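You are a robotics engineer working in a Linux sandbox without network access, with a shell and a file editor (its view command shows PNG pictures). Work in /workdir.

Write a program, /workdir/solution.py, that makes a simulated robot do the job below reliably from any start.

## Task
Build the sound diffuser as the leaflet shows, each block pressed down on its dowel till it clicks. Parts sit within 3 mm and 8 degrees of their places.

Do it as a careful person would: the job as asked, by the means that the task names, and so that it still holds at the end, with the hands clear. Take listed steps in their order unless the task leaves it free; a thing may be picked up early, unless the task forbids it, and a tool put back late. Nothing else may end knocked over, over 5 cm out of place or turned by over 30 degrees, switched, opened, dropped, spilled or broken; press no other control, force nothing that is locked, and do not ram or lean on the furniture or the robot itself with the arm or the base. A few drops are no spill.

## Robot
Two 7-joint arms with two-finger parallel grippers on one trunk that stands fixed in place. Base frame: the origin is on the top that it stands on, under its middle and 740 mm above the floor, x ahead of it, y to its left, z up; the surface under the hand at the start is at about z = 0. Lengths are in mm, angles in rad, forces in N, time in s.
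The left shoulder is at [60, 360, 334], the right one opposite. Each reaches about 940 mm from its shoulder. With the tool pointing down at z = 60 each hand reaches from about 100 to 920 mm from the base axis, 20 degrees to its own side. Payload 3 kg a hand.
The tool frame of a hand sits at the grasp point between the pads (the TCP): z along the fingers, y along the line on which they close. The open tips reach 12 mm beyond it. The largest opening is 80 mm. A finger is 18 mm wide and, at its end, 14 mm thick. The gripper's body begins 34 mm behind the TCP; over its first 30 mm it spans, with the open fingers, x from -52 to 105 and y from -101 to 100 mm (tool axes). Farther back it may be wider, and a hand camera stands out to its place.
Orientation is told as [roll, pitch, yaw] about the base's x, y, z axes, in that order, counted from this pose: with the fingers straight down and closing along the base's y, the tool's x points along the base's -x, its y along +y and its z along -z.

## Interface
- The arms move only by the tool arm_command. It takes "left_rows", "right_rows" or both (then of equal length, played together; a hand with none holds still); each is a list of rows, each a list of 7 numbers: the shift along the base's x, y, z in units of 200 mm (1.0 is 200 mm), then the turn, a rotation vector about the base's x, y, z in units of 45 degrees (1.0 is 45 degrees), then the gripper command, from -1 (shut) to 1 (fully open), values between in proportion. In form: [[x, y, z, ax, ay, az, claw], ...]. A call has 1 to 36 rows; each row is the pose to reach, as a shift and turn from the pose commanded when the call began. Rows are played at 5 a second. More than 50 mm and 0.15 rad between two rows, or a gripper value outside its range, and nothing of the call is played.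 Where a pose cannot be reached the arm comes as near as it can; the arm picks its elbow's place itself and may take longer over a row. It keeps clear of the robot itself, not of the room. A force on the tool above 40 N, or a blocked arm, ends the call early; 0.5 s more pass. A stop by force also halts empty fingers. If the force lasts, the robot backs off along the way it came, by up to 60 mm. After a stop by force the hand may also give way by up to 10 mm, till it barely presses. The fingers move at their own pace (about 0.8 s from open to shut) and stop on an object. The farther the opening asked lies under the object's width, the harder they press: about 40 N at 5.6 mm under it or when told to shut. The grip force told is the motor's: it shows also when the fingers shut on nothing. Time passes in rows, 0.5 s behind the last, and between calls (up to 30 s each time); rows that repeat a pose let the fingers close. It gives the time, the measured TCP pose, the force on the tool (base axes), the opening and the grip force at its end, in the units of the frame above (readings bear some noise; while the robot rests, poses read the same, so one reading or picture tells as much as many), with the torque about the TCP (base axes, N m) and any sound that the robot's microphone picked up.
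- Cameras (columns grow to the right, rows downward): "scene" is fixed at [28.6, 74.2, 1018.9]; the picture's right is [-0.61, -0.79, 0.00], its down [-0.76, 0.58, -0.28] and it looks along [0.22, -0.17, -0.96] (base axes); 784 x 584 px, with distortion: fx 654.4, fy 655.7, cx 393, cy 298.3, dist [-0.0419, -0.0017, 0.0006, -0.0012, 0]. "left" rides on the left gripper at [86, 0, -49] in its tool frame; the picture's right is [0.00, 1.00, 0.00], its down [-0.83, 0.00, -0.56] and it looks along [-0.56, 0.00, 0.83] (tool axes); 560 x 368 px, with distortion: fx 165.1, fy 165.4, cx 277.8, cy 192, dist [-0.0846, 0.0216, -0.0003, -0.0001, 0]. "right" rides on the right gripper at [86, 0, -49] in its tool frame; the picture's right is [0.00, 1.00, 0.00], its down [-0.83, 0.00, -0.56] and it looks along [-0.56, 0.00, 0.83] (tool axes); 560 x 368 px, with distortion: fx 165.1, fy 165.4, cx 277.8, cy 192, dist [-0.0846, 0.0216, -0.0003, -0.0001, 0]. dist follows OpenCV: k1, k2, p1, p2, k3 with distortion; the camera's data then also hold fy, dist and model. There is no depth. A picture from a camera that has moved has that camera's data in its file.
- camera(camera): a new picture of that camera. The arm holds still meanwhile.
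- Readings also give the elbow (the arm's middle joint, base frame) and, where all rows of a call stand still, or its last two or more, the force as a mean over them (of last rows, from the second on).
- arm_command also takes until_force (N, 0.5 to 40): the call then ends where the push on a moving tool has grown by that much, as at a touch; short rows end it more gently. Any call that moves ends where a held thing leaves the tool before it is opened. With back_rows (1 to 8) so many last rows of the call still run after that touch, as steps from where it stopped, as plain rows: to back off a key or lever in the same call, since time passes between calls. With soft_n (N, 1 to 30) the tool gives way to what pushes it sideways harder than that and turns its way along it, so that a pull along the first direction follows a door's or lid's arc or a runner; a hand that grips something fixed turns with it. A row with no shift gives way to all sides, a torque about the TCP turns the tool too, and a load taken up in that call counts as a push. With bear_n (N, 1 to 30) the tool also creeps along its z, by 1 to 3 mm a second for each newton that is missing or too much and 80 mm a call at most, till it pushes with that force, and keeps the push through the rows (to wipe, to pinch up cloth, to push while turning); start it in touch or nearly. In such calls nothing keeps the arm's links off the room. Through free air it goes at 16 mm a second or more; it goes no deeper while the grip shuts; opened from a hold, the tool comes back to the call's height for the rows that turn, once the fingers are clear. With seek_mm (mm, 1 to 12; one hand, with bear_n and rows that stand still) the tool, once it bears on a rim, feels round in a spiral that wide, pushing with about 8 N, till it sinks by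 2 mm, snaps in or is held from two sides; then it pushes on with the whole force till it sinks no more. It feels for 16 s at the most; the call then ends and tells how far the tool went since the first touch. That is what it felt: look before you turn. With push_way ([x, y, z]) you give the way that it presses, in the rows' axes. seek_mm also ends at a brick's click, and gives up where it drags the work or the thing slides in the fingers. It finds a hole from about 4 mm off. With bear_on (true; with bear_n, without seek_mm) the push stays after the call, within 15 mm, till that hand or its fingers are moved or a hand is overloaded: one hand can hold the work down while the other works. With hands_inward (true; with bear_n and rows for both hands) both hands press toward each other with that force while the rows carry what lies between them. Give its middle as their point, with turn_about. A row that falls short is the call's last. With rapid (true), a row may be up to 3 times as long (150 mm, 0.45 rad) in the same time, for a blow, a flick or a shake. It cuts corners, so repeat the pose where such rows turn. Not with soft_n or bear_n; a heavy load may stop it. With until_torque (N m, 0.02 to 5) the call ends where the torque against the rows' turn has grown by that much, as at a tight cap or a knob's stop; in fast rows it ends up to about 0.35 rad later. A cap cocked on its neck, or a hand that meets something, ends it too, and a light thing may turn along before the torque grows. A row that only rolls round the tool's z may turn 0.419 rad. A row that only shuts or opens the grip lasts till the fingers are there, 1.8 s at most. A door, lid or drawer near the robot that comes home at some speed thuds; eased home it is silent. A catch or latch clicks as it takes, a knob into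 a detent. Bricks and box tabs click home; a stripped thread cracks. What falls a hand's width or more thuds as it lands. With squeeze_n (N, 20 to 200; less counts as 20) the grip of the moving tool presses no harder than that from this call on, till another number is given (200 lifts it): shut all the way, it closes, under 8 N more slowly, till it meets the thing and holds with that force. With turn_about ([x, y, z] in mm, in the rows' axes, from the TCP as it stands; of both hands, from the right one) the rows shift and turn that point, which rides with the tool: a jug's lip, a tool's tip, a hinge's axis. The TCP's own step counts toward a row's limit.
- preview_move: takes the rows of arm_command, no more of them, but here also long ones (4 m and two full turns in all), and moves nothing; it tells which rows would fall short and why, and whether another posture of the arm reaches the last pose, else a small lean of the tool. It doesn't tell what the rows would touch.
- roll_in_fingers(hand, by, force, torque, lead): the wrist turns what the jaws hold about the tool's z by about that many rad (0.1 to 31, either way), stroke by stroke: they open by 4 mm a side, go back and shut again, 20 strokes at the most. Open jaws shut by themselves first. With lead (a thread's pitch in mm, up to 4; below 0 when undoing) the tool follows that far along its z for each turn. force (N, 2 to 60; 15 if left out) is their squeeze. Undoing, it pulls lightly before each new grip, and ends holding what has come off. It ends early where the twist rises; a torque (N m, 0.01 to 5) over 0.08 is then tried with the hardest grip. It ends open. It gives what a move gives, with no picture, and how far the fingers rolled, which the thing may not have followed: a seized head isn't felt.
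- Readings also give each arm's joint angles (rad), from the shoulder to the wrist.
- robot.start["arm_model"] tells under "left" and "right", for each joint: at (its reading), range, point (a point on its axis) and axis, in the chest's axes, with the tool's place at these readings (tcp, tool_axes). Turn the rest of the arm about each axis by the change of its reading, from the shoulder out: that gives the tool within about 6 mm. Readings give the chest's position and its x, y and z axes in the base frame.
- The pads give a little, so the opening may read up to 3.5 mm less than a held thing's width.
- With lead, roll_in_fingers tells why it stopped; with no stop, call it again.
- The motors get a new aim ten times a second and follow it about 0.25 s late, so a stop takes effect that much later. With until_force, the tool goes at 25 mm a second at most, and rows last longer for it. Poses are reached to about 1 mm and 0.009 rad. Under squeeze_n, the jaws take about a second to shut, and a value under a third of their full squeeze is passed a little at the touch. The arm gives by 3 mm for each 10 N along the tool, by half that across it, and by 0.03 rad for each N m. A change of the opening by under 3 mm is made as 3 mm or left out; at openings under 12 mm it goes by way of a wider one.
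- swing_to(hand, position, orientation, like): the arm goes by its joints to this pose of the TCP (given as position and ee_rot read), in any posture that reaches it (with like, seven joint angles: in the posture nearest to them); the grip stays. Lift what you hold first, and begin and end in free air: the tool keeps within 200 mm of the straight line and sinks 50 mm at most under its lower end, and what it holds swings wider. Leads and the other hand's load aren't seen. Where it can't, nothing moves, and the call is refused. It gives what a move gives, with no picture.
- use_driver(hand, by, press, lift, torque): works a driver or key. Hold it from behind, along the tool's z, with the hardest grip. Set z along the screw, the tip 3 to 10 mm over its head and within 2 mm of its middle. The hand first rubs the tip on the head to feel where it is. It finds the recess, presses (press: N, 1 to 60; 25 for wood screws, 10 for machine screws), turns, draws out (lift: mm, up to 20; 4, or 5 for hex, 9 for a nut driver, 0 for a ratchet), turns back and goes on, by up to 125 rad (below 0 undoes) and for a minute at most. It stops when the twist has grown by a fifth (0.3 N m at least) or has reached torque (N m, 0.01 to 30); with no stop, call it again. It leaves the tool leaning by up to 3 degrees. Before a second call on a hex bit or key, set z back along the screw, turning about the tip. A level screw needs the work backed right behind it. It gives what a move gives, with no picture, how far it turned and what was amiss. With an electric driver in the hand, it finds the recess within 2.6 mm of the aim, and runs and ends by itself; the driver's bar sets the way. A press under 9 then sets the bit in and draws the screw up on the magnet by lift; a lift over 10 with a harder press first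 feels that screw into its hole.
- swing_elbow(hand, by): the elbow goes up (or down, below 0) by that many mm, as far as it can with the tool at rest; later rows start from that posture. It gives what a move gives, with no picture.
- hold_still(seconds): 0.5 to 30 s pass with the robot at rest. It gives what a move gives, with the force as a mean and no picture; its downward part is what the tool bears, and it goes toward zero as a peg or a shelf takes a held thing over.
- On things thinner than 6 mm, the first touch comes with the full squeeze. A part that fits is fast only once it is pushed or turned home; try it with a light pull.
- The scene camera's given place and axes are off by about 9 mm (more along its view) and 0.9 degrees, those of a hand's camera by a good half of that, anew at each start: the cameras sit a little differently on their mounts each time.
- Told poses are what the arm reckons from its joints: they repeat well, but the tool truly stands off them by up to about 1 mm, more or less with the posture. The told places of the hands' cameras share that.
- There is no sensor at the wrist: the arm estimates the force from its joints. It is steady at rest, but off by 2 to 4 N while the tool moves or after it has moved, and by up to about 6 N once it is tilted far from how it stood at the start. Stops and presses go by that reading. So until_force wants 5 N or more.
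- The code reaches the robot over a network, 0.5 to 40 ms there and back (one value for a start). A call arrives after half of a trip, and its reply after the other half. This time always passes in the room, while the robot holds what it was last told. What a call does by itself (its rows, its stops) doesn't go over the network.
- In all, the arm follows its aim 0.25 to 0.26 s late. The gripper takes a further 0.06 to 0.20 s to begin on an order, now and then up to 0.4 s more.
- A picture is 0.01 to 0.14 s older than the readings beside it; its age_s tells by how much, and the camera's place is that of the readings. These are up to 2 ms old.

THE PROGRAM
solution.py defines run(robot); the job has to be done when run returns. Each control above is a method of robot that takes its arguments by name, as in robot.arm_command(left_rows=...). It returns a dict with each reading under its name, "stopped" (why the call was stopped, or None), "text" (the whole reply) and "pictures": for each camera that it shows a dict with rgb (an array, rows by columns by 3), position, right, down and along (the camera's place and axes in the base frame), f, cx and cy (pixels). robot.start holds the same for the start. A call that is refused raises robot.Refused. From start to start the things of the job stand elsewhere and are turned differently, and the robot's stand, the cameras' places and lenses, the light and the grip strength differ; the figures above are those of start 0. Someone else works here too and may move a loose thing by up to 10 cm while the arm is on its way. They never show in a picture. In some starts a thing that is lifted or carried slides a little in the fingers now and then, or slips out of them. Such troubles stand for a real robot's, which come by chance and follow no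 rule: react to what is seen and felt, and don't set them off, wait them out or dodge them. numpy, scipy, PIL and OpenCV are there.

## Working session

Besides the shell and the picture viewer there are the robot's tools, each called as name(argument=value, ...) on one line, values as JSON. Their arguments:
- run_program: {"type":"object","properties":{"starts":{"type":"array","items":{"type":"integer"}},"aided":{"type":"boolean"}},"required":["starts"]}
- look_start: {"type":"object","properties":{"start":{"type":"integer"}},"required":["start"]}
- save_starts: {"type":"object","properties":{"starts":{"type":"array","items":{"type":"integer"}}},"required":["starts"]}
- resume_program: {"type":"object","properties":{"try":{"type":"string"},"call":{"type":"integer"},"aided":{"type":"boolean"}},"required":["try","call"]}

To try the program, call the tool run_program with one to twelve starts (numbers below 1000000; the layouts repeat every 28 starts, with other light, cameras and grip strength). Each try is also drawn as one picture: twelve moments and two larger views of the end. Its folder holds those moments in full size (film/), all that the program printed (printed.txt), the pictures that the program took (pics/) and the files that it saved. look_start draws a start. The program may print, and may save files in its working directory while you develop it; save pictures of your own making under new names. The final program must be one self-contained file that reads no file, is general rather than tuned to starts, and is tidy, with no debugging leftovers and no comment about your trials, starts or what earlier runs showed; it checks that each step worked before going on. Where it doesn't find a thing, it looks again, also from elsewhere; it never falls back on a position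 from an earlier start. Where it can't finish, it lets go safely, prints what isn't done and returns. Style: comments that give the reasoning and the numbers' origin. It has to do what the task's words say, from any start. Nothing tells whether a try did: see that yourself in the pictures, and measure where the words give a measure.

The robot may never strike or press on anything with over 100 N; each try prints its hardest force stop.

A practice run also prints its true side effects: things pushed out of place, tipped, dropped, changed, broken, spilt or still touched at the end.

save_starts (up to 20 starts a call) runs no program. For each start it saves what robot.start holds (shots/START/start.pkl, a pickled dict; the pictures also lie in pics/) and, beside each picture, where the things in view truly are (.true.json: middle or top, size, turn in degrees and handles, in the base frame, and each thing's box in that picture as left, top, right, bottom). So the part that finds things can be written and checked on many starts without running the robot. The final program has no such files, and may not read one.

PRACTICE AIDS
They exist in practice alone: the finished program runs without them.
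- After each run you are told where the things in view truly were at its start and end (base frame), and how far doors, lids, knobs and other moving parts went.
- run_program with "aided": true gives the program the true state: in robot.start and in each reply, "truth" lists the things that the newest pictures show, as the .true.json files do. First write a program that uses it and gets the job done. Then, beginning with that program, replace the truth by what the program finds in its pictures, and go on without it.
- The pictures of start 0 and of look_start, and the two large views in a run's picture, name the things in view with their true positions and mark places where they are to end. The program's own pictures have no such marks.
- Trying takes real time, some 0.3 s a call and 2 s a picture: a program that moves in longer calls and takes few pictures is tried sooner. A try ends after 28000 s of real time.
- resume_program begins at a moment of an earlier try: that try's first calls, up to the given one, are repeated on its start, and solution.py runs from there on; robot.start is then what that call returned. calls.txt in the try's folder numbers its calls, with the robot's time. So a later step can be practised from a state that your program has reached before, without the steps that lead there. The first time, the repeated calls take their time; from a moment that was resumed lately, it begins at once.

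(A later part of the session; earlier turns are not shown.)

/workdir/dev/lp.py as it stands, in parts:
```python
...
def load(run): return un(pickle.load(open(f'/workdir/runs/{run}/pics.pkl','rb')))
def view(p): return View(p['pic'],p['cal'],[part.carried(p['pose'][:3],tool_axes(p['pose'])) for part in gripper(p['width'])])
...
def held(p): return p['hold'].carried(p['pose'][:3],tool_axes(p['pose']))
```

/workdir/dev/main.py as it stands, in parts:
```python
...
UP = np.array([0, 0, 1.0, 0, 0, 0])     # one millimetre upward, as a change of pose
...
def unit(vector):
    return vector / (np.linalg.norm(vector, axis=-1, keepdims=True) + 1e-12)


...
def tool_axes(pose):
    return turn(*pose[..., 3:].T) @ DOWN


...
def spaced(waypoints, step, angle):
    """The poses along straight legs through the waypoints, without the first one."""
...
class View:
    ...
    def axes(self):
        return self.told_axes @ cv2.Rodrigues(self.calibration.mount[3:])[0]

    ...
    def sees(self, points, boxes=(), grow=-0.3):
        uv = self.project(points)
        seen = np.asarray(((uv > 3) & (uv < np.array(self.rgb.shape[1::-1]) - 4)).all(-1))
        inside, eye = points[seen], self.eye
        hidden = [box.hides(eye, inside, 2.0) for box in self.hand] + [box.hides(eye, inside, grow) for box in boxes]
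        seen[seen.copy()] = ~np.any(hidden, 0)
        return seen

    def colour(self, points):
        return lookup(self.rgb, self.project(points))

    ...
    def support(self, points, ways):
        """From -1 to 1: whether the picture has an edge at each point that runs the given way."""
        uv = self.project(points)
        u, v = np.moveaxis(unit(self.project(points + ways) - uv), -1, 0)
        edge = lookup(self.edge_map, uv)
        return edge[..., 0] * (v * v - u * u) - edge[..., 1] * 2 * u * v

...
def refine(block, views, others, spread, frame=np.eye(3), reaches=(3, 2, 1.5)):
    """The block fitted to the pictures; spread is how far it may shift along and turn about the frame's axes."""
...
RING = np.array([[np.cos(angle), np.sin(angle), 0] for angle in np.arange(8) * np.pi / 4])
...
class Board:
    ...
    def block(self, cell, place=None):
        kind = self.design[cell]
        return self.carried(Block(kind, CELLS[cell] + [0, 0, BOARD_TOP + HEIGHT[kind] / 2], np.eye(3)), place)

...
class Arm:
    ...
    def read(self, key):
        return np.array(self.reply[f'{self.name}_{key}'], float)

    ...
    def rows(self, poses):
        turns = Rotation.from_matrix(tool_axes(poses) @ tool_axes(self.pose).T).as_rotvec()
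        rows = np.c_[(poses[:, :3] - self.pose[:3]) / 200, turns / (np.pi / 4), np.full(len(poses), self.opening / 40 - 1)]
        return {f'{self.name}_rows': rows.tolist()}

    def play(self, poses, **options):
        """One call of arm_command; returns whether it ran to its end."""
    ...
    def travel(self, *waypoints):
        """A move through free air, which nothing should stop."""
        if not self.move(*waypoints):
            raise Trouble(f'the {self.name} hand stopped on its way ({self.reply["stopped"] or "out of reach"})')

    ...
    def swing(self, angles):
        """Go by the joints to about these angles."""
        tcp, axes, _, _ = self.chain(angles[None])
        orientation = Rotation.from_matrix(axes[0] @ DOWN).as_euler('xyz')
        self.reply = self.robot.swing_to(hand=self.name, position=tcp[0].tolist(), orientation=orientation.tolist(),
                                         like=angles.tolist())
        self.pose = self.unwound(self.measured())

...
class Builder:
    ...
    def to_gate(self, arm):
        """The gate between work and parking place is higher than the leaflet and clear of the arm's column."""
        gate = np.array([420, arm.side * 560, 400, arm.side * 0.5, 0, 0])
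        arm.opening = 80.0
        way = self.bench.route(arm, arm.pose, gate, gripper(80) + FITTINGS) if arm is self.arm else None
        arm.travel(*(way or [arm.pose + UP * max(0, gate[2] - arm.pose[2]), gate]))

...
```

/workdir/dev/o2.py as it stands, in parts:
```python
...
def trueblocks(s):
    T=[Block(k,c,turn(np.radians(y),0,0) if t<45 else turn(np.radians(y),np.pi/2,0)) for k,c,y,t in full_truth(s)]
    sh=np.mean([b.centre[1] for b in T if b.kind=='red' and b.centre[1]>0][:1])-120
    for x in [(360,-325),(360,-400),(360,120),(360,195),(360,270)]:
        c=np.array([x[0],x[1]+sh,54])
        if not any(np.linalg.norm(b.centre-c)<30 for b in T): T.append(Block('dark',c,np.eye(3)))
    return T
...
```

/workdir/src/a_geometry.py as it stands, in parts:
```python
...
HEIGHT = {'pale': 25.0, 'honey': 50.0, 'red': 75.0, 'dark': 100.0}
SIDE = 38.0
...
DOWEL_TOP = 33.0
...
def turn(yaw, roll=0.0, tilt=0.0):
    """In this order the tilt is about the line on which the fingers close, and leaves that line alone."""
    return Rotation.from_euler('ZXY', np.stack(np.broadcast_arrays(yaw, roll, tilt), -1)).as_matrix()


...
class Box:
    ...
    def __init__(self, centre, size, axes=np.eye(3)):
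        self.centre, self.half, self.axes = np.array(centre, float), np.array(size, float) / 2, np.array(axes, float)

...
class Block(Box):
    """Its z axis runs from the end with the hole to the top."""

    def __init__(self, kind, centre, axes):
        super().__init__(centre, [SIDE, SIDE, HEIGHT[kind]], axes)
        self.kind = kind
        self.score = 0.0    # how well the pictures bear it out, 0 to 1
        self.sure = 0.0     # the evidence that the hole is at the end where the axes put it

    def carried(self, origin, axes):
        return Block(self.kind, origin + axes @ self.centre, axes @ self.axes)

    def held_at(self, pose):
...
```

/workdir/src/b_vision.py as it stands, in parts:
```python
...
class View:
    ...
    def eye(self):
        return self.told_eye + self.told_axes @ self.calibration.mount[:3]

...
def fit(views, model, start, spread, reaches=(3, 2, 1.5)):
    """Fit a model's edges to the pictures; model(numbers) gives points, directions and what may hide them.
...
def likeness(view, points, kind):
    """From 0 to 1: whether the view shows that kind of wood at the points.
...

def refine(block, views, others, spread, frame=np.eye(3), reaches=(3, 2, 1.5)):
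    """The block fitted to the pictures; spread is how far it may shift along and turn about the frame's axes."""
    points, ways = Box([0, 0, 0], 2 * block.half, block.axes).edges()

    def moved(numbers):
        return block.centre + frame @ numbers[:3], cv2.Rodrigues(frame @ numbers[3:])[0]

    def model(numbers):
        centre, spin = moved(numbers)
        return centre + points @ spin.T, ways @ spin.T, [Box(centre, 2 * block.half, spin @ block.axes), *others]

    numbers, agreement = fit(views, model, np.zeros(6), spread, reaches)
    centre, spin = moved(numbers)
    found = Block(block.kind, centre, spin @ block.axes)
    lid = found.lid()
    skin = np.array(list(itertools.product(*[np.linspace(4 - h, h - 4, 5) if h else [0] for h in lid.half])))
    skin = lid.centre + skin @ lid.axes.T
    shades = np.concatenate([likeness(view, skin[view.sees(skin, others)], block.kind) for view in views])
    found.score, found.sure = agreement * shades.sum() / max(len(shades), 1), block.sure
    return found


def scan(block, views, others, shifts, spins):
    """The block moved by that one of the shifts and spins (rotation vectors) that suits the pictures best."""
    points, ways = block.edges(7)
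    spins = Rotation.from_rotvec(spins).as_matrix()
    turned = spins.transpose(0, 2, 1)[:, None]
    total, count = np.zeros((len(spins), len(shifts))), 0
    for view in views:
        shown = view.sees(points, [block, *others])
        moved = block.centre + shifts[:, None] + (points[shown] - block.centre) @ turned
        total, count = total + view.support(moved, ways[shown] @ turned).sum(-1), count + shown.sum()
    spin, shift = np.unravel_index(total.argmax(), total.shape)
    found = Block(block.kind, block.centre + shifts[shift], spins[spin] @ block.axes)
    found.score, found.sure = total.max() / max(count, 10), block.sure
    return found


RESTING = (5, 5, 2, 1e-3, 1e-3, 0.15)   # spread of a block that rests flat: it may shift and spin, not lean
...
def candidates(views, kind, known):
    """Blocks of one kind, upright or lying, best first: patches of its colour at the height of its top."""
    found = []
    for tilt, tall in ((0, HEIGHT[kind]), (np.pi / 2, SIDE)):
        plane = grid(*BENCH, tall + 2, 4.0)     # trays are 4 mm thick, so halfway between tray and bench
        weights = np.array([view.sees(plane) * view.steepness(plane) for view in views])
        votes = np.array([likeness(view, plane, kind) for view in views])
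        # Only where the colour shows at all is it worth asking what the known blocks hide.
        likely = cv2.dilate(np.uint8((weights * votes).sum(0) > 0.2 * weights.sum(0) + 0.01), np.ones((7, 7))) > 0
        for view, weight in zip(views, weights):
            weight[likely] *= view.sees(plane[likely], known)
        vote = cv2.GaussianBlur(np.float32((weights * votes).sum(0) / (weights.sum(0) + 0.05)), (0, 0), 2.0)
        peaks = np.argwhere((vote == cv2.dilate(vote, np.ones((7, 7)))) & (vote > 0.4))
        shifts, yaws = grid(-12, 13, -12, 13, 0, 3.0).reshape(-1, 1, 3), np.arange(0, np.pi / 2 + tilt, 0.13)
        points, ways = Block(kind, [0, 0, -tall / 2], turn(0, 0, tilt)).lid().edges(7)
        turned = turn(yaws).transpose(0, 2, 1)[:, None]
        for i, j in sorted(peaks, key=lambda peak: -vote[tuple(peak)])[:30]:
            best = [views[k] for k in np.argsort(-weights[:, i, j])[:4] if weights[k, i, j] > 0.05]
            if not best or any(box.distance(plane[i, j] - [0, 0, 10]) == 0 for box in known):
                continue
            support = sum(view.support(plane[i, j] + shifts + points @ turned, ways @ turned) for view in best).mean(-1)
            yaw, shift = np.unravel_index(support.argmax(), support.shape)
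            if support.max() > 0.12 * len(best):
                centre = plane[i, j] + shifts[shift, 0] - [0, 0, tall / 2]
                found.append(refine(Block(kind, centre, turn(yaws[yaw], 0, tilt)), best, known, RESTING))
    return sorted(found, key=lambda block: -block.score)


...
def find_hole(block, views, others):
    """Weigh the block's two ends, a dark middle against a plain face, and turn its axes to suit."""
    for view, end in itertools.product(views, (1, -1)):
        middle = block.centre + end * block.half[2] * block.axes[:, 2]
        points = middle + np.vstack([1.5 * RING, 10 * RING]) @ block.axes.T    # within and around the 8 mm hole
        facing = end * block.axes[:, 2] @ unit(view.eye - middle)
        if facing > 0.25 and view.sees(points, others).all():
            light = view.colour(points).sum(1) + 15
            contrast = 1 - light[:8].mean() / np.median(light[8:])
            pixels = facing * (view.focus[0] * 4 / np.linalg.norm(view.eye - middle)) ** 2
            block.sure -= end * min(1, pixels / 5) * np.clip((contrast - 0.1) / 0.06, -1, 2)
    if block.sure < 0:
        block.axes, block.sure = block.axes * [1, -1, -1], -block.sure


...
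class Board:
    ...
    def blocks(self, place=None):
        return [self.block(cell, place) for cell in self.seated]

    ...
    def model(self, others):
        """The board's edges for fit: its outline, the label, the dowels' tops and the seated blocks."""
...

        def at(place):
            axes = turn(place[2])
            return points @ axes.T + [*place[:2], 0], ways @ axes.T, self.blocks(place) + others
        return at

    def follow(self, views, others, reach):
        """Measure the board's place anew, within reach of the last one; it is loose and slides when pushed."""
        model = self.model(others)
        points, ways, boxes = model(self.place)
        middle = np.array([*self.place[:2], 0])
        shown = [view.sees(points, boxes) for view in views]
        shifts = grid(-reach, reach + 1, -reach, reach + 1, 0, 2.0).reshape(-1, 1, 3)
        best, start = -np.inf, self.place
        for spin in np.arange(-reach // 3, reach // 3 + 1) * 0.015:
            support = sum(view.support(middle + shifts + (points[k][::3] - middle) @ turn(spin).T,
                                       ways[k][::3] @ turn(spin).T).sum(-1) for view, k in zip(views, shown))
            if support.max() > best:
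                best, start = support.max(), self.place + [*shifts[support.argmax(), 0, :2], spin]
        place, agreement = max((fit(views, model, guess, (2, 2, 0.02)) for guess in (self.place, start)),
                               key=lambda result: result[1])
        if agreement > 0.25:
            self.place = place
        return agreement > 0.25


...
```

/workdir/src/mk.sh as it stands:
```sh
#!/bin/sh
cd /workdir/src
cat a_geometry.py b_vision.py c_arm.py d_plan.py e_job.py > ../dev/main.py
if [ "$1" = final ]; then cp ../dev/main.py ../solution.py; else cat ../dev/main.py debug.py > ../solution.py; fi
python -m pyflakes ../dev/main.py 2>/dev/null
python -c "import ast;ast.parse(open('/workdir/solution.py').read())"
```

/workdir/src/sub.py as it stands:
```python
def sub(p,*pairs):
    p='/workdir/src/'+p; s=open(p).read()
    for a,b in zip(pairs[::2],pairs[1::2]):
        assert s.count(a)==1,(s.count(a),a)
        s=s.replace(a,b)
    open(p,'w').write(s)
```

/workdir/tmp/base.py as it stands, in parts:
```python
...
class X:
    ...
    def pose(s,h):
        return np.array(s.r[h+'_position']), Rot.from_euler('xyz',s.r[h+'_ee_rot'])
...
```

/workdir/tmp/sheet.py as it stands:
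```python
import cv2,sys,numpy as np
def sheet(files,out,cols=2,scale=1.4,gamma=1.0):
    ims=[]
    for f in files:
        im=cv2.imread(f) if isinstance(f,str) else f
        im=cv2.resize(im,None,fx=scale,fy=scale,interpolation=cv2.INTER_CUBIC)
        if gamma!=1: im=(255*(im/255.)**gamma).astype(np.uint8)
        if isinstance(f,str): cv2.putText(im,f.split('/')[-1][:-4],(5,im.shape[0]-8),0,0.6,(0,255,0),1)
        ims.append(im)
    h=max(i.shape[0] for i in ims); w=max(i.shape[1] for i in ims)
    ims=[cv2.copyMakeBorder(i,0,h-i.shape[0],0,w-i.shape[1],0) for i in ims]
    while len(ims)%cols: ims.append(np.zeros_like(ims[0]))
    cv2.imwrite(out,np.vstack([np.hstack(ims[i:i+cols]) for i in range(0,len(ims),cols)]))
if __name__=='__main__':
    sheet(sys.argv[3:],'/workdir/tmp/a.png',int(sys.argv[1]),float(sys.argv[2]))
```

View /workdir/tmp/a.png

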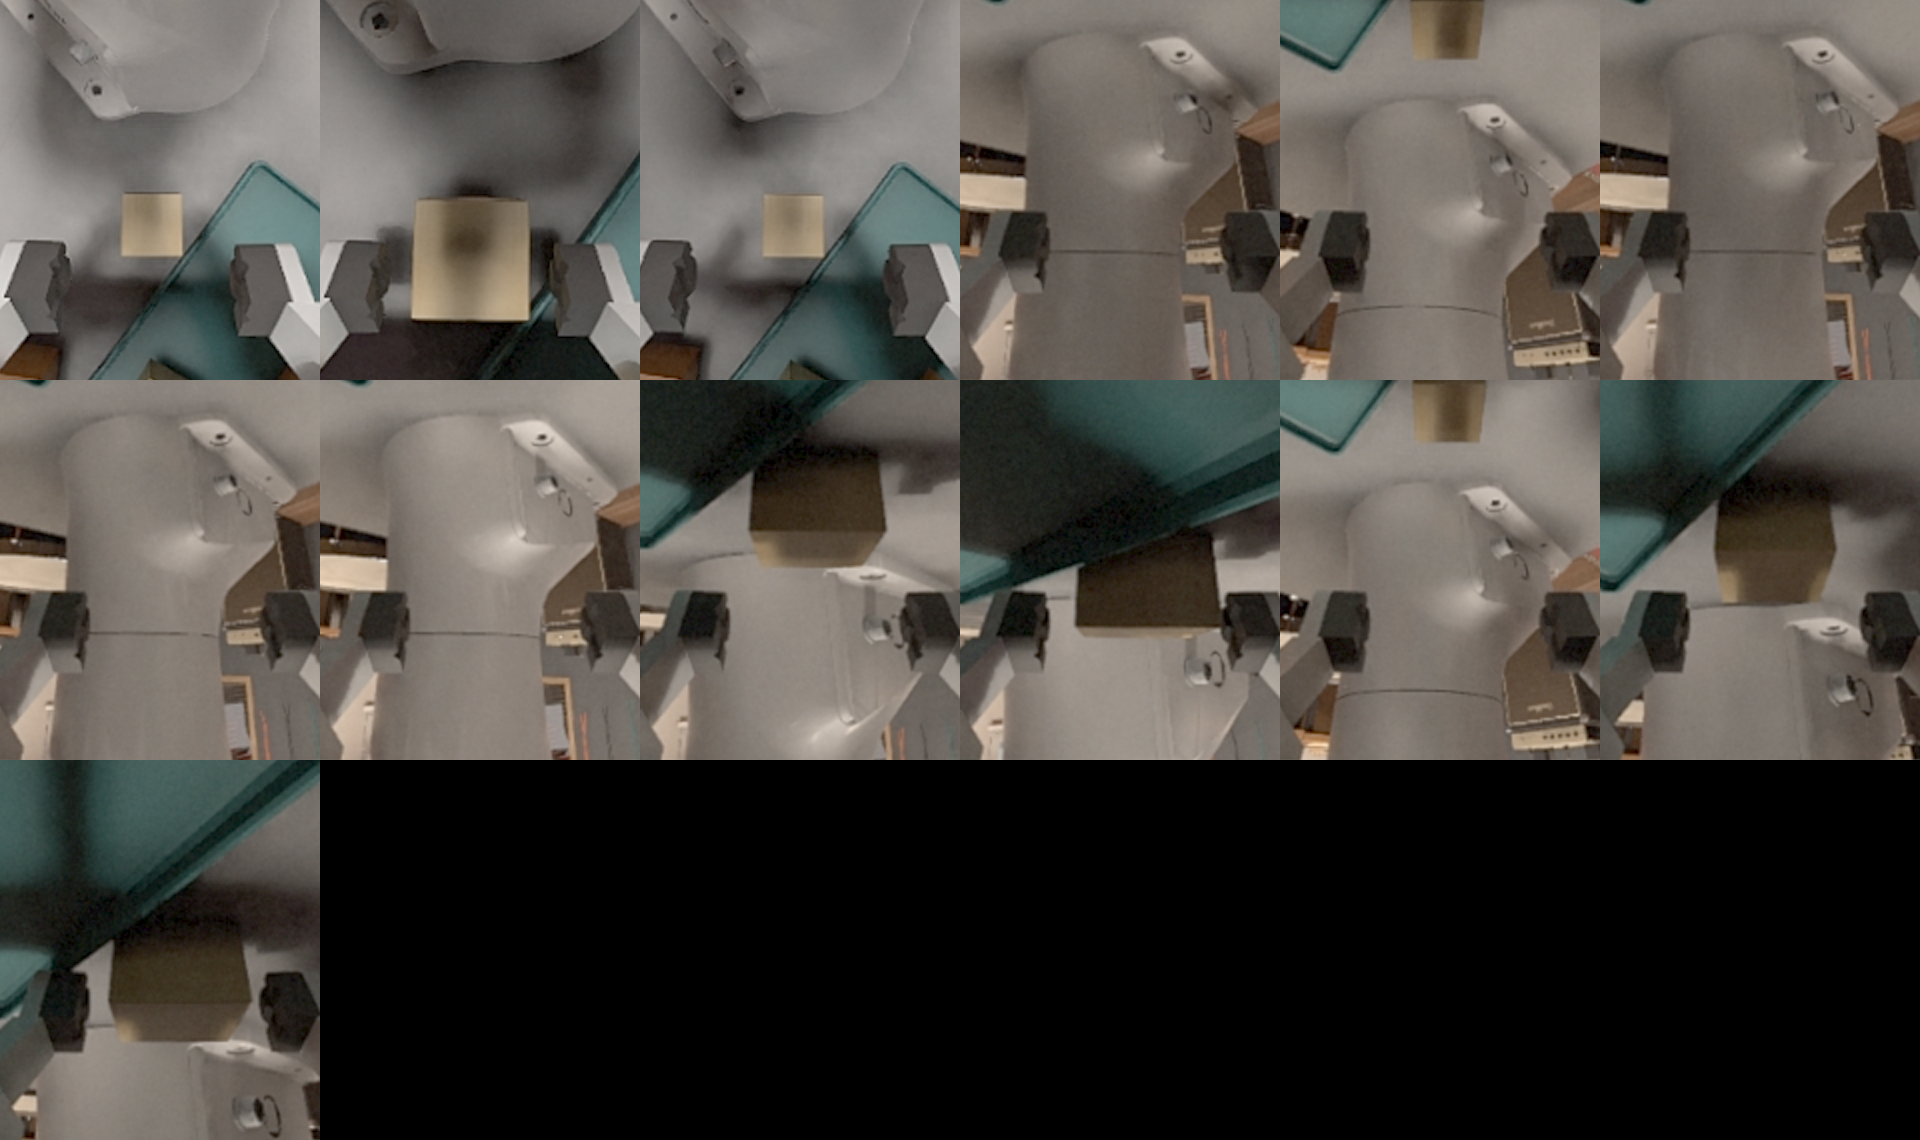

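```bash
cd /workdir/src; python - <<'EOF'
from sub import sub
sub('c_arm.py',"""        turns = Rotation.from_matrix(tool_axes(poses) @ tool_axes(self.pose).T).as_rotvec()
""","""        turns = Rotation.from_matrix(tool_axes(poses) @ tool_axes(self.pose).T).as_rotvec()
        # Beyond half a turn the shortest rotation vector jumps to the other side; keep it with the yaw instead.
        past = (turns[:, 2] * (poses[:, 3] - self.pose[3]) < 0) & (np.abs(poses[:, 3] - self.pose[3]) > 2)
        turns[past] -= 2 * np.pi * unit(turns[past])
""")
EOF
./mk.sh; cd ../dev; python - <<'EOF'
from o2 import *
for s in range(28):
    T=trueblocks(s)
    print(s,' '.join('%s(%d,%d)%s r%d y%d'%(b.kind[0],*b.centre[:2],'L' if b.axes[2,2]<.5 else '',np.linalg.norm(b.centre[:2]-[60,360]),np.degrees(np.arctan2(b.axes[1,0],b.axes[0,0]))) for b in T if b.bottom<2))
EOF
cat > ../tmp/exp1.py <<'EOF'

import re
def run(robot):
    B=Builder(robot); R,Lf=B.arms
    for a in B.arms: B.to_gate(a)
    Lf.travel(np.array([330,200,400,0,0,0.]))
    def word(t):
        if t.startswith('every'): return 'ok'
        m=re.search(r'\(row (\d+): (.*?); short by ([\d.]+)',t)
        return ('O' if 'other arm' in m[2] else 'B' if 'body' in m[2] else 'J')+m[1]+':'+m[3].split('.')[0]
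    first=True
    for q1 in (0.22,-0.2,0.0,0.45,0.7):
        q=np.array([q1,-0.5,-np.pi/2,1.9,0,1.3,0])
        try: R.swing(q)
        except robot.Refused as e: print('refused',e); continue
        print('q',R.read('joint angles'),R.pose.round(1),R.read('elbow'))
        if first: Lf.travel(np.array([330,-100,260,-1.57,0,0.])); first=False
        for x,y,z in ((210,-250,28),(210,-325,28),(210,-400,48),(285,-325,73),(285,-400,73)):
            out=[]
            for yaw,tilt in ((0,0),(0,.26),(0,.35),(-np.pi,0),(-np.pi,-.26),(-np.pi,-.35),(-np.pi/2,0)):
                p=np.array([x,y,z,yaw,0,tilt]); hi=p+UP*132
                poses=spaced([Lf.pose,np.r_[330,y,hi[2:]],hi,p,hi],45,.2)[:36]
                out.append(word(robot.preview_move(**Lf.rows(poses))['text']))
            print((x,y),len(poses),' '.join('%-8s'%o for o in out))
EOF
cat main.py ../tmp/exp1.py > ../solution.py
```

```text
0 p(137,233) r148 y128 h(130,98)L r271 y-147
1 p(118,175) r193 y29 h(41,149)L r211 y3
2 p(43,223) r138 y171
3 h(46,146)L r214 y69
4 p(116,196) r173 y28 h(61,90)L r270 y-119
5 p(117,190) r179 y117
6 p(131,236) r142 y72 p(81,149) r212 y19
7 p(53,148) r212 y98
8 p(32,136) r225 y-27
9 p(136,205) r172 y173 h(100,122)L r241 y-155
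10 p(126,229) r146 y-7 p(125,95) r272 y-66
11 p(36,203) r158 y163
12 p(133,218) r159 y108 h(104,109)L r254 y-82
13 h(47,186)L r174 y59
14 p(108,109) r255 y-136
15 p(131,167) r205 y-171 h(107,85)L r278 y-127
16 p(129,212) r163 y179 h(61,103)L r257 y-23
17 p(130,237) r141 y157 h(117,136)L r231 y65
18 h(115,136)L r230 y-91
19 p(120,214) r157 y-150 h(93,142)L r220 y-92
20 p(140,232) r150 y95 p(141,155) r220 y-82
21 h(141,225)L r157 y-81
22 h(120,466)L r121 y-137
23 p(122,151) r218 y-173 h(64,93)L r267 y-94
24 p(54,138) r222 y121 h(130,118)L r251 y73
25 p(65,145) r215 y53 h(122,224)L r149 y-111
26 p(46,132) r228 y-117
27 p(139,172) r203 y50 h(81,100)L r260 y126
```

run_program(starts=[0], aided=true)

```text
start 0: the program ran to its end; ended at 27 s after 184 calls; force stops 0; side effects: none; picture: runs/017_start0/film.png
truly, at the start (base frame, mm): diffuser backboard middle [256.0, -71.0, 17.0], turned -92.0 degrees; pale wooden block middle [137.0, 233.0, 13.0], turned 128.0 degrees; pale wooden block middle [210.0, -250.0, 17.0], turned -87.0 degrees; pale wooden block middle [212.0, 146.0, 17.0], turned -82.0 degrees; pale wooden block middle [210.0, -325.0, 17.0], turned -88.0 degrees; honey wooden block middle [210.0, -400.0, 29.0], turned -89.0 degrees; honey wooden block middle [130.0, 98.0, 19.0], turned -147.0 degrees; honey wooden block middle [285.0, -250.0, 29.0], turned -86.0 degrees; honey wooden block middle [285.0, 270.0, 29.0], turned -92.0 degrees; honey wooden block middle [285.0, 195.0, 29.0], turned -92.0 degrees; red wooden block middle [285.0, -325.0, 42.0], turned -86.0 degrees; red wooden block middle [285.0, 120.0, 42.0], turned -93.0 degrees; red wooden block middle [285.0, -400.0, 42.0], turned -89.0 degrees; red wooden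 block middle [360.0, -250.0, 42.0], turned -88.0 degrees; dark wooden block middle [360.0, 270.0, 54.0], turned -94.0 degrees; dark wooden block middle [360.0, -325.0, 54.0], turned -87.0 degrees
truly, at the end (base frame, mm): diffuser backboard middle [256.0, -71.0, 17.0], turned -92.0 degrees; pale wooden block middle [137.0, 233.0, 13.0], turned 128.0 degrees; pale wooden block middle [210.0, -250.0, 17.0], turned -87.0 degrees; pale wooden block middle [212.0, 146.0, 17.0], turned -82.0 degrees; pale wooden block middle [210.0, -325.0, 17.0], turned -88.0 degrees; honey wooden block middle [210.0, -400.0, 29.0], turned -89.0 degrees; honey wooden block middle [130.0, 98.0, 19.0], turned -147.0 degrees; honey wooden block middle [285.0, -250.0, 29.0], turned -86.0 degrees; honey wooden block middle [285.0, 270.0, 29.0], turned -92.0 degrees; honey wooden block middle [285.0, 195.0, 29.0], turned -92.0 degrees; red wooden block middle [285.0, -325.0, 42.0], turned -86.0 degrees; red wooden block middle [285.0, 120.0, 42.0], turned -93.0 degrees; red wooden block middle [285.0, -400.0, 42.0], turned -89.0 degrees; red wooden block middle [360.0, -250.0, 42.0], turned -88.0 degrees; dark wooden block middle [360.0, -325.0, 54.0], turned -87.0 degrees; dark wooden block middle [360.0, -400.0, 54.0], turned -86.0 degrees
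       ok       ok       ok       ok      
(210, -325) 15 O11:9    O13:27   B15:45   B13:36   ok       ok       O9:10   
(210, -400) 16 O10:10   J8:29    J8:8     O11:40   J8:18    J9:22    O9:9    
(285, -325) 13 ok       ok       ok       ok       ok       ok       ok      
(285, -400) 14 ok       J8:31    J8:11    J8:4     J8:19    J9:23    J10:33  
q [-0.202 -0.494 -1.573  1.901  0.01   1.299 -0.003] [-7.710e+01 -8.916e+02  3.852e+02 -1.800e+00  5.000e-01  1.000e-01] [-104.1 -409.9  612. ]
(210, -250) 14 ok       ok       ok       ok       ok       ok       ok      
(210, -325) 15 O11:30   O13:27   B15:45   O11:20   ok       ok       O9:20   
(210, -400) 16 O10:32   J8:29    J8:8     O10:24   J8:18    J9:22    O9:30   
(285, -325) 13 ok       ok       ok       ok       ok       ok       ok      
(285, -400) 14 ok       J8:31    J8:11    J8:4     J8:19    J9:23    O9:43   
q [ 0.003 -0.492 -1.578  1.897  0.009  1.304 -0.005] [ 3.220e+01 -9.081e+02  3.849e+02 -1.600e+00  5.000e-01  1.000e-01] [ -90.  -443.1  612.1]
(210, -250) 14 ok       ok       ok       ok       ok       ok       ok      
(210, -325) 15 O11:20   O13:27   B15:45   B13:36   ok       ok       O9:10   
(210, -400) 16 O10:20   J8:29    J8:8     O10:10   J8:18    J9:22    O9:17   
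(285, -325) 13 ok       ok       ok       ok       ok       ok       ok      
(285, -400) 14 ok       J8:31    J8:11    J8:4     J8:19    J9:23    J10:33  
q [ 0.449 -0.485 -1.573  1.901  0.009  1.3   -0.009] [ 2.742e+02 -8.653e+02  3.855e+02 -1.100e+00  5.000e-01  1.000e-01] [ -37. -498.  614.]
(210, -250) 14 ok       ok       ok       ok       ok       ok       ok      
(210, -325) 15 O11:18   O13:30   B15:45   B13:36   ok       ok       O9:13   
(210, -400) 16 O11:30   J8:29    J8:8     O11:37   J8:18    J9:22    O9:11   
(285, -325) 13 ok       ok       ok       ok       ok       ok       ok      
(285, -400) 14 ok       J8:31    J8:11    J8:4     J8:19    J9:23    J10:33  
q [ 0.7   -0.487 -1.576  1.901  0.01   1.299 -0.007] [ 3.924e+02 -7.973e+02  3.848e+02 -9.000e-01  5.000e-01  1.000e-01] [-1.000e-01 -5.189e+02  6.130e+02]
(210, -250) 14 ok       ok       ok       ok       ok       ok       ok      
(210, -325) 15 O11:19   O12:7    B15:45   B13:36   ok       ok       O9:15   
(210, -400) 16 O10:10   J8:29    J8:8     O11:30   J8:18    J9:22    O9:31   
(285, -325) 13 ok       ok       ok       ok       ok       ok       ok      
(285, -400) 14 O11:33   J8:31    J8:11    J8:4     J8:19    J9:23    O9:15
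```

```bash
cd /workdir/dev; cat > o8.py <<'EOF'
from o2 import *
import lp
rows=[]
def feats(block,view,end,others):
    middle = block.centre + end * block.half[2] * block.axes[:, 2]
    facing = end * block.axes[:, 2] @ unit(view.eye - middle)
    pts = middle + np.vstack([1.5 * RING, 6.5*RING, 10 * RING]) @ block.axes.T
    if facing<0.2 or not view.sees(pts,others).all(): return None
    light=view.colour(pts).sum(1)+15
    r=view.focus[0]*4/np.linalg.norm(view.eye-middle)
    sup=view.support(middle+4*RING@block.axes.T,np.roll(RING,-2,0)@block.axes.T).mean()
    return facing,r,1-light[:8].mean()/np.median(light[8:16]),1-light[:8].mean()/np.median(light[16:]),sup,light[16:].mean()
L=lp.load('016_start0')
for i,p in enumerate(L):
    if not p['blocks']: continue
    v=lp.view(p)
    for b in p['blocks']:
        if np.linalg.norm(b.centre-v.eye)>260: continue
        oth=[o for o in p['blocks'] if o is not b]+([lp.held(p)] if p['hold'] else [])
        b2=refine(b,[v],oth,(2,2,1,1e-3,1e-3,.05))
        if b2.score<.3: continue
        for end in (1,-1):
            f=feats(b2,v,end,oth)
            if f: rows.append([i,end,abs(b.axes[2,2])>.5,*f])
rows=np.array(rows); np.set_printoptions(precision=2,suppress=True,linewidth=200)
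print('hole ends'); print(rows[rows[:,1]==-1])
P=rows[rows[:,1]==1]; print('plain',len(P)); print(P[np.argsort(-P[:,6])[:14]])
EOF
python o8.py
```

```text
hole ends
[[ 37.    -1.     0.     0.45   2.95   0.65   0.67   0.32  67.11]
 [ 37.    -1.     1.     0.93   3.33   0.    -0.02   0.   443.45]
 [ 38.    -1.     1.     0.78   5.76  -0.01  -0.04   0.01 343.53]
 [ 40.    -1.     0.     0.29   2.89   0.42   0.45   0.27 114.52]
 [ 41.    -1.     0.     0.45   4.38   0.58   0.58   0.53 105.94]
 [ 42.    -1.     0.     0.31   3.01   0.1    0.11   0.17 115.19]
 [103.    -1.     0.     0.29   4.17   0.21   0.25   0.27 113.39]
 [109.    -1.     0.     0.23   4.19   0.37   0.41   0.2   83.51]
 [129.    -1.     0.     0.66   2.72   0.55   0.58   0.39  42.71]]
plain 173
[[ 53.     1.     1.     0.8    4.02   0.34   0.51   0.17 153.84]
 [ 45.     1.     1.     1.     7.     0.13   0.47   0.1  165.19]
 [ 68.     1.     1.     0.79   3.99   0.29   0.44   0.1  179.49]
 [ 21.     1.     1.     0.98   5.74   0.21   0.42  -0.05 200.98]
 [ 63.     1.     1.     0.8    3.97   0.23   0.42   0.11 145.91]
 [ 44.     1.     1.     1.     5.72   0.12   0.4    0.07 187.72]
 [ 73.     1.     1.     0.88   4.78   0.13   0.23  -0.    87.93]
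 [ 43.     1.     1.     0.77   3.7    0.12   0.19   0.02  92.67]
 [ 99.     1.     1.     0.99   3.36   0.11   0.17  -0.11 121.49]
 [ 26.     1.     1.     0.99   3.09   0.09   0.17   0.05 272.54]
 [ 87.     1.     1.     0.83   3.53   0.03   0.16   0.02 139.94]
 [ 20.     1.     1.     0.99   3.08   0.07   0.15   0.02 301.27]
 [ 44.     1.     1.     0.25   4.1    0.1    0.14   0.2   67.51]
 [ 58.     1.     1.     0.83   3.53   0.04   0.13   0.03 134.1 ]]
```

```bash
cd /workdir/src; python - <<'EOF'
from sub import sub
# ---- vision
sub('b_vision.py',
"""    numbers, agreement = fit(views, model, np.zeros(6), spread, reaches)
    centre, spin = moved(numbers)
    found = Block(block.kind, centre, spin @ block.axes)
    lid = found.lid()
    skin = np.array(list(itertools.product(*[np.linspace(4 - h, h - 4, 5) if h else [0] for h in lid.half])))
    skin = lid.centre + skin @ lid.axes.T
    shades = np.concatenate([likeness(view, skin[view.sees(skin, others)], block.kind) for view in views])
    found.score, found.sure = agreement * shades.sum() / max(len(shades), 1), block.sure
    return found
""","""    numbers, agreement = fit(views, model, np.zeros(6), spread, reaches)
    centre, spin = moved(numbers)
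    return Block(block.kind, centre, spin @ block.axes, agreement, block.sure)
""",
"""def refine(block, views, others, spread""",'''def wood(block, views, others):
    """The share of the block's uppermost face that shows its kind of wood."""
    lid = block.lid()
    skin = np.array(list(itertools.product(*[np.linspace(4 - h, h - 4, 5) if h else [0] for h in lid.half])))
    skin = lid.centre + skin @ lid.axes.T
    shades = np.concatenate([likeness(view, skin[view.sees(skin, others)], block.kind) for view in views])
    return shades.sum() / max(len(shades), 1)


def refine(block, views, others, spread''',
"""    total, count = np.zeros((len(spins), len(shifts))), 0
""","""    total = np.zeros((len(spins), len(shifts)))
""",
"""        total, count = total + view.support(moved, ways[shown] @ turned).sum(-1), count + shown.sum()
""","""        total += view.support(moved, ways[shown] @ turned).sum(-1)
""",
"""    found = Block(block.kind, block.centre + shifts[shift], spins[spin] @ block.axes)
    found.score, found.sure = total.max() / max(count, 10), block.sure
    return found
""","""    return Block(block.kind, block.centre + shifts[shift], spins[spin] @ block.axes, sure=block.sure)
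""",
"""                found.append(refine(Block(kind, centre, turn(yaws[yaw], 0, tilt)), best, known, RESTING))
""","""                block = refine(Block(kind, centre, turn(yaws[yaw], 0, tilt)), best, known, RESTING)
                block.score *= wood(block, best, known)
                found.append(block)
""",
"""        facing = end * block.axes[:, 2] @ unit(view.eye - middle)
        if facing > 0.25 and view.sees(points, others).all():
""","""        facing, distance = end * block.axes[:, 2] @ unit(view.eye - middle), np.linalg.norm(view.eye - middle)
        shaded = end * block.axes[2, 2] > 0.5 and distance < 230    # so near, the camera's shadow looks like a hole
        if facing > 0.25 and not shaded and view.sees(points, others).all():
""",
"(view.focus[0] * 4 / np.linalg.norm(view.eye - middle)) ** 2","(view.focus[0] * 4 / distance) ** 2",
"""        def at(place):
            axes = turn(place[2])
            return points @ axes.T + [*place[:2], 0], ways @ axes.T, self.blocks(place) + others
        return at
""","""        def at(numbers):
            x, y, yaw, lift, roll, tilt = np.r_[numbers, 0, 0, 0][:6]
            axes = turn(yaw, roll, tilt)
            moved = (points - [0, 0, DOWEL_TOP]) @ axes.T + [x, y, DOWEL_TOP + lift]
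            return moved, ways @ axes.T, [block.carried([0, 0, lift], np.eye(3)) for block in self.blocks(numbers[:3])] + others
        return at
""",
"""        place, agreement = max((fit(views, model, guess, (2, 2, 0.02)) for guess in (self.place, start)),
                               key=lambda result: result[1])
        if agreement > 0.25:
            self.place = place
""","""        # The board lies flat, but the arm's own errors make it seem to stand a little higher or to lean.
        numbers, agreement = max((fit(views, model, [*guess, 0, 0, 0], (2, 2, 0.02, 0.7, 0.003, 0.003))
                                  for guess in (self.place, start)), key=lambda result: result[1])
        if agreement > 0.25:
            self.place = numbers[:3]
""")
sub('a_geometry.py',"""    def __init__(self, kind, centre, axes):
        super().__init__(centre, [SIDE, SIDE, HEIGHT[kind]], axes)
        self.kind = kind
        self.score = 0.0    # how well the pictures bear it out, 0 to 1
        self.sure = 0.0     # the evidence that the hole is at the end where the axes put it

    def carried(self, origin, axes):
        return Block(self.kind, origin + axes @ self.centre, axes @ self.axes)
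""","""    def __init__(self, kind, centre, axes, score=0.0, sure=0.0):
        super().__init__(centre, [SIDE, SIDE, HEIGHT[kind]], axes)
        self.kind = kind
        self.score = score  # how well the pictures bear it out, 0 to 1
        self.sure = sure    # the evidence that the hole is at the end where the axes put it; 1 is one clear look

    def carried(self, origin, axes):
        return Block(self.kind, origin + axes @ self.centre, axes @ self.axes, self.score, self.sure)
""")
EOF
./mk.sh; cd ../dev; python - <<'EOF'
from lp import *
import copy
L=load('016_start0')
for i,cell in ((17,9),(18,9),(40,10),(41,10),(90,2),(91,2)):
    p=L[i]; v=view(p); b=held(p); ax=tool_axes(p['pose'])
    f=refine(b,[v],[],(1,.7,1,.003,.008,.003),ax)
    bd=copy.deepcopy(p['board']); m=bd.model(p['blocks']+[f])
    for sp in ((2,2,.02,1e-3,1e-5,1e-5),(2,2,.02,.7,.003,.003)):
        n,a=fit([v],m,[*bd.place,0,0,0],sp); T=[t for t in p['truth'] if 'back' in t['name']][0]; Tb=[t for t in p['truth'] if 'pale' in t['name'] and t['centre'][2]>40][0]
        print(i,n*[1,1,57.3,1,1000,1000],'%.2f'%a,'rel err',f.centre[:2]-n[:2]-(np.array(Tb['centre'][:2])-T['centre'][:2]),'%.2f'%f.score)
EOF
```

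```text
17 [255.88 -70.37  -2.14  -0.     0.    -0.  ] 0.62 rel err [-0.14 -1.51] 0.85
17 [255.79 -70.39  -2.1   -0.16   0.08  -0.55] 0.63 rel err [-0.05 -1.49] 0.85
18 [255.36 -70.3   -2.1    0.     0.    -0.  ] 0.42 rel err [ 0.75 -1.51] 0.83
18 [255.48 -70.49  -2.36   0.26   0.44  -2.23] 0.50 rel err [ 0.63 -1.31] 0.83
40 [254.37 -68.49  -2.93   0.     0.    -0.  ] 0.73 rel err [-0.75 -0.14] 0.83
40 [254.39 -68.48  -2.92   0.11  -0.03  -0.15] 0.73 rel err [-0.77 -0.15] 0.83
41 [253.99 -68.38  -2.93   0.     0.    -0.  ] 0.60 rel err [-0.52  0.01] 0.85
41 [253.91 -68.31  -2.94   0.16  -0.31   0.1 ] 0.61 rel err [-0.43 -0.06] 0.85
90 [254.43 -58.52  -3.24   0.     0.     0.  ] 0.64 rel err [-0.04 -2.26] 0.74
90 [254.43 -58.57  -3.23  -0.05   0.39   0.35] 0.65 rel err [-0.04 -2.21] 0.74
91 [253.19 -59.05  -3.33   0.     0.     0.  ] 0.56 rel err [ 0.35 -1.55] 0.74
91 [253.33 -58.97  -3.3    0.08   0.31   1.32] 0.58 rel err [ 0.21 -1.63] 0.74
```

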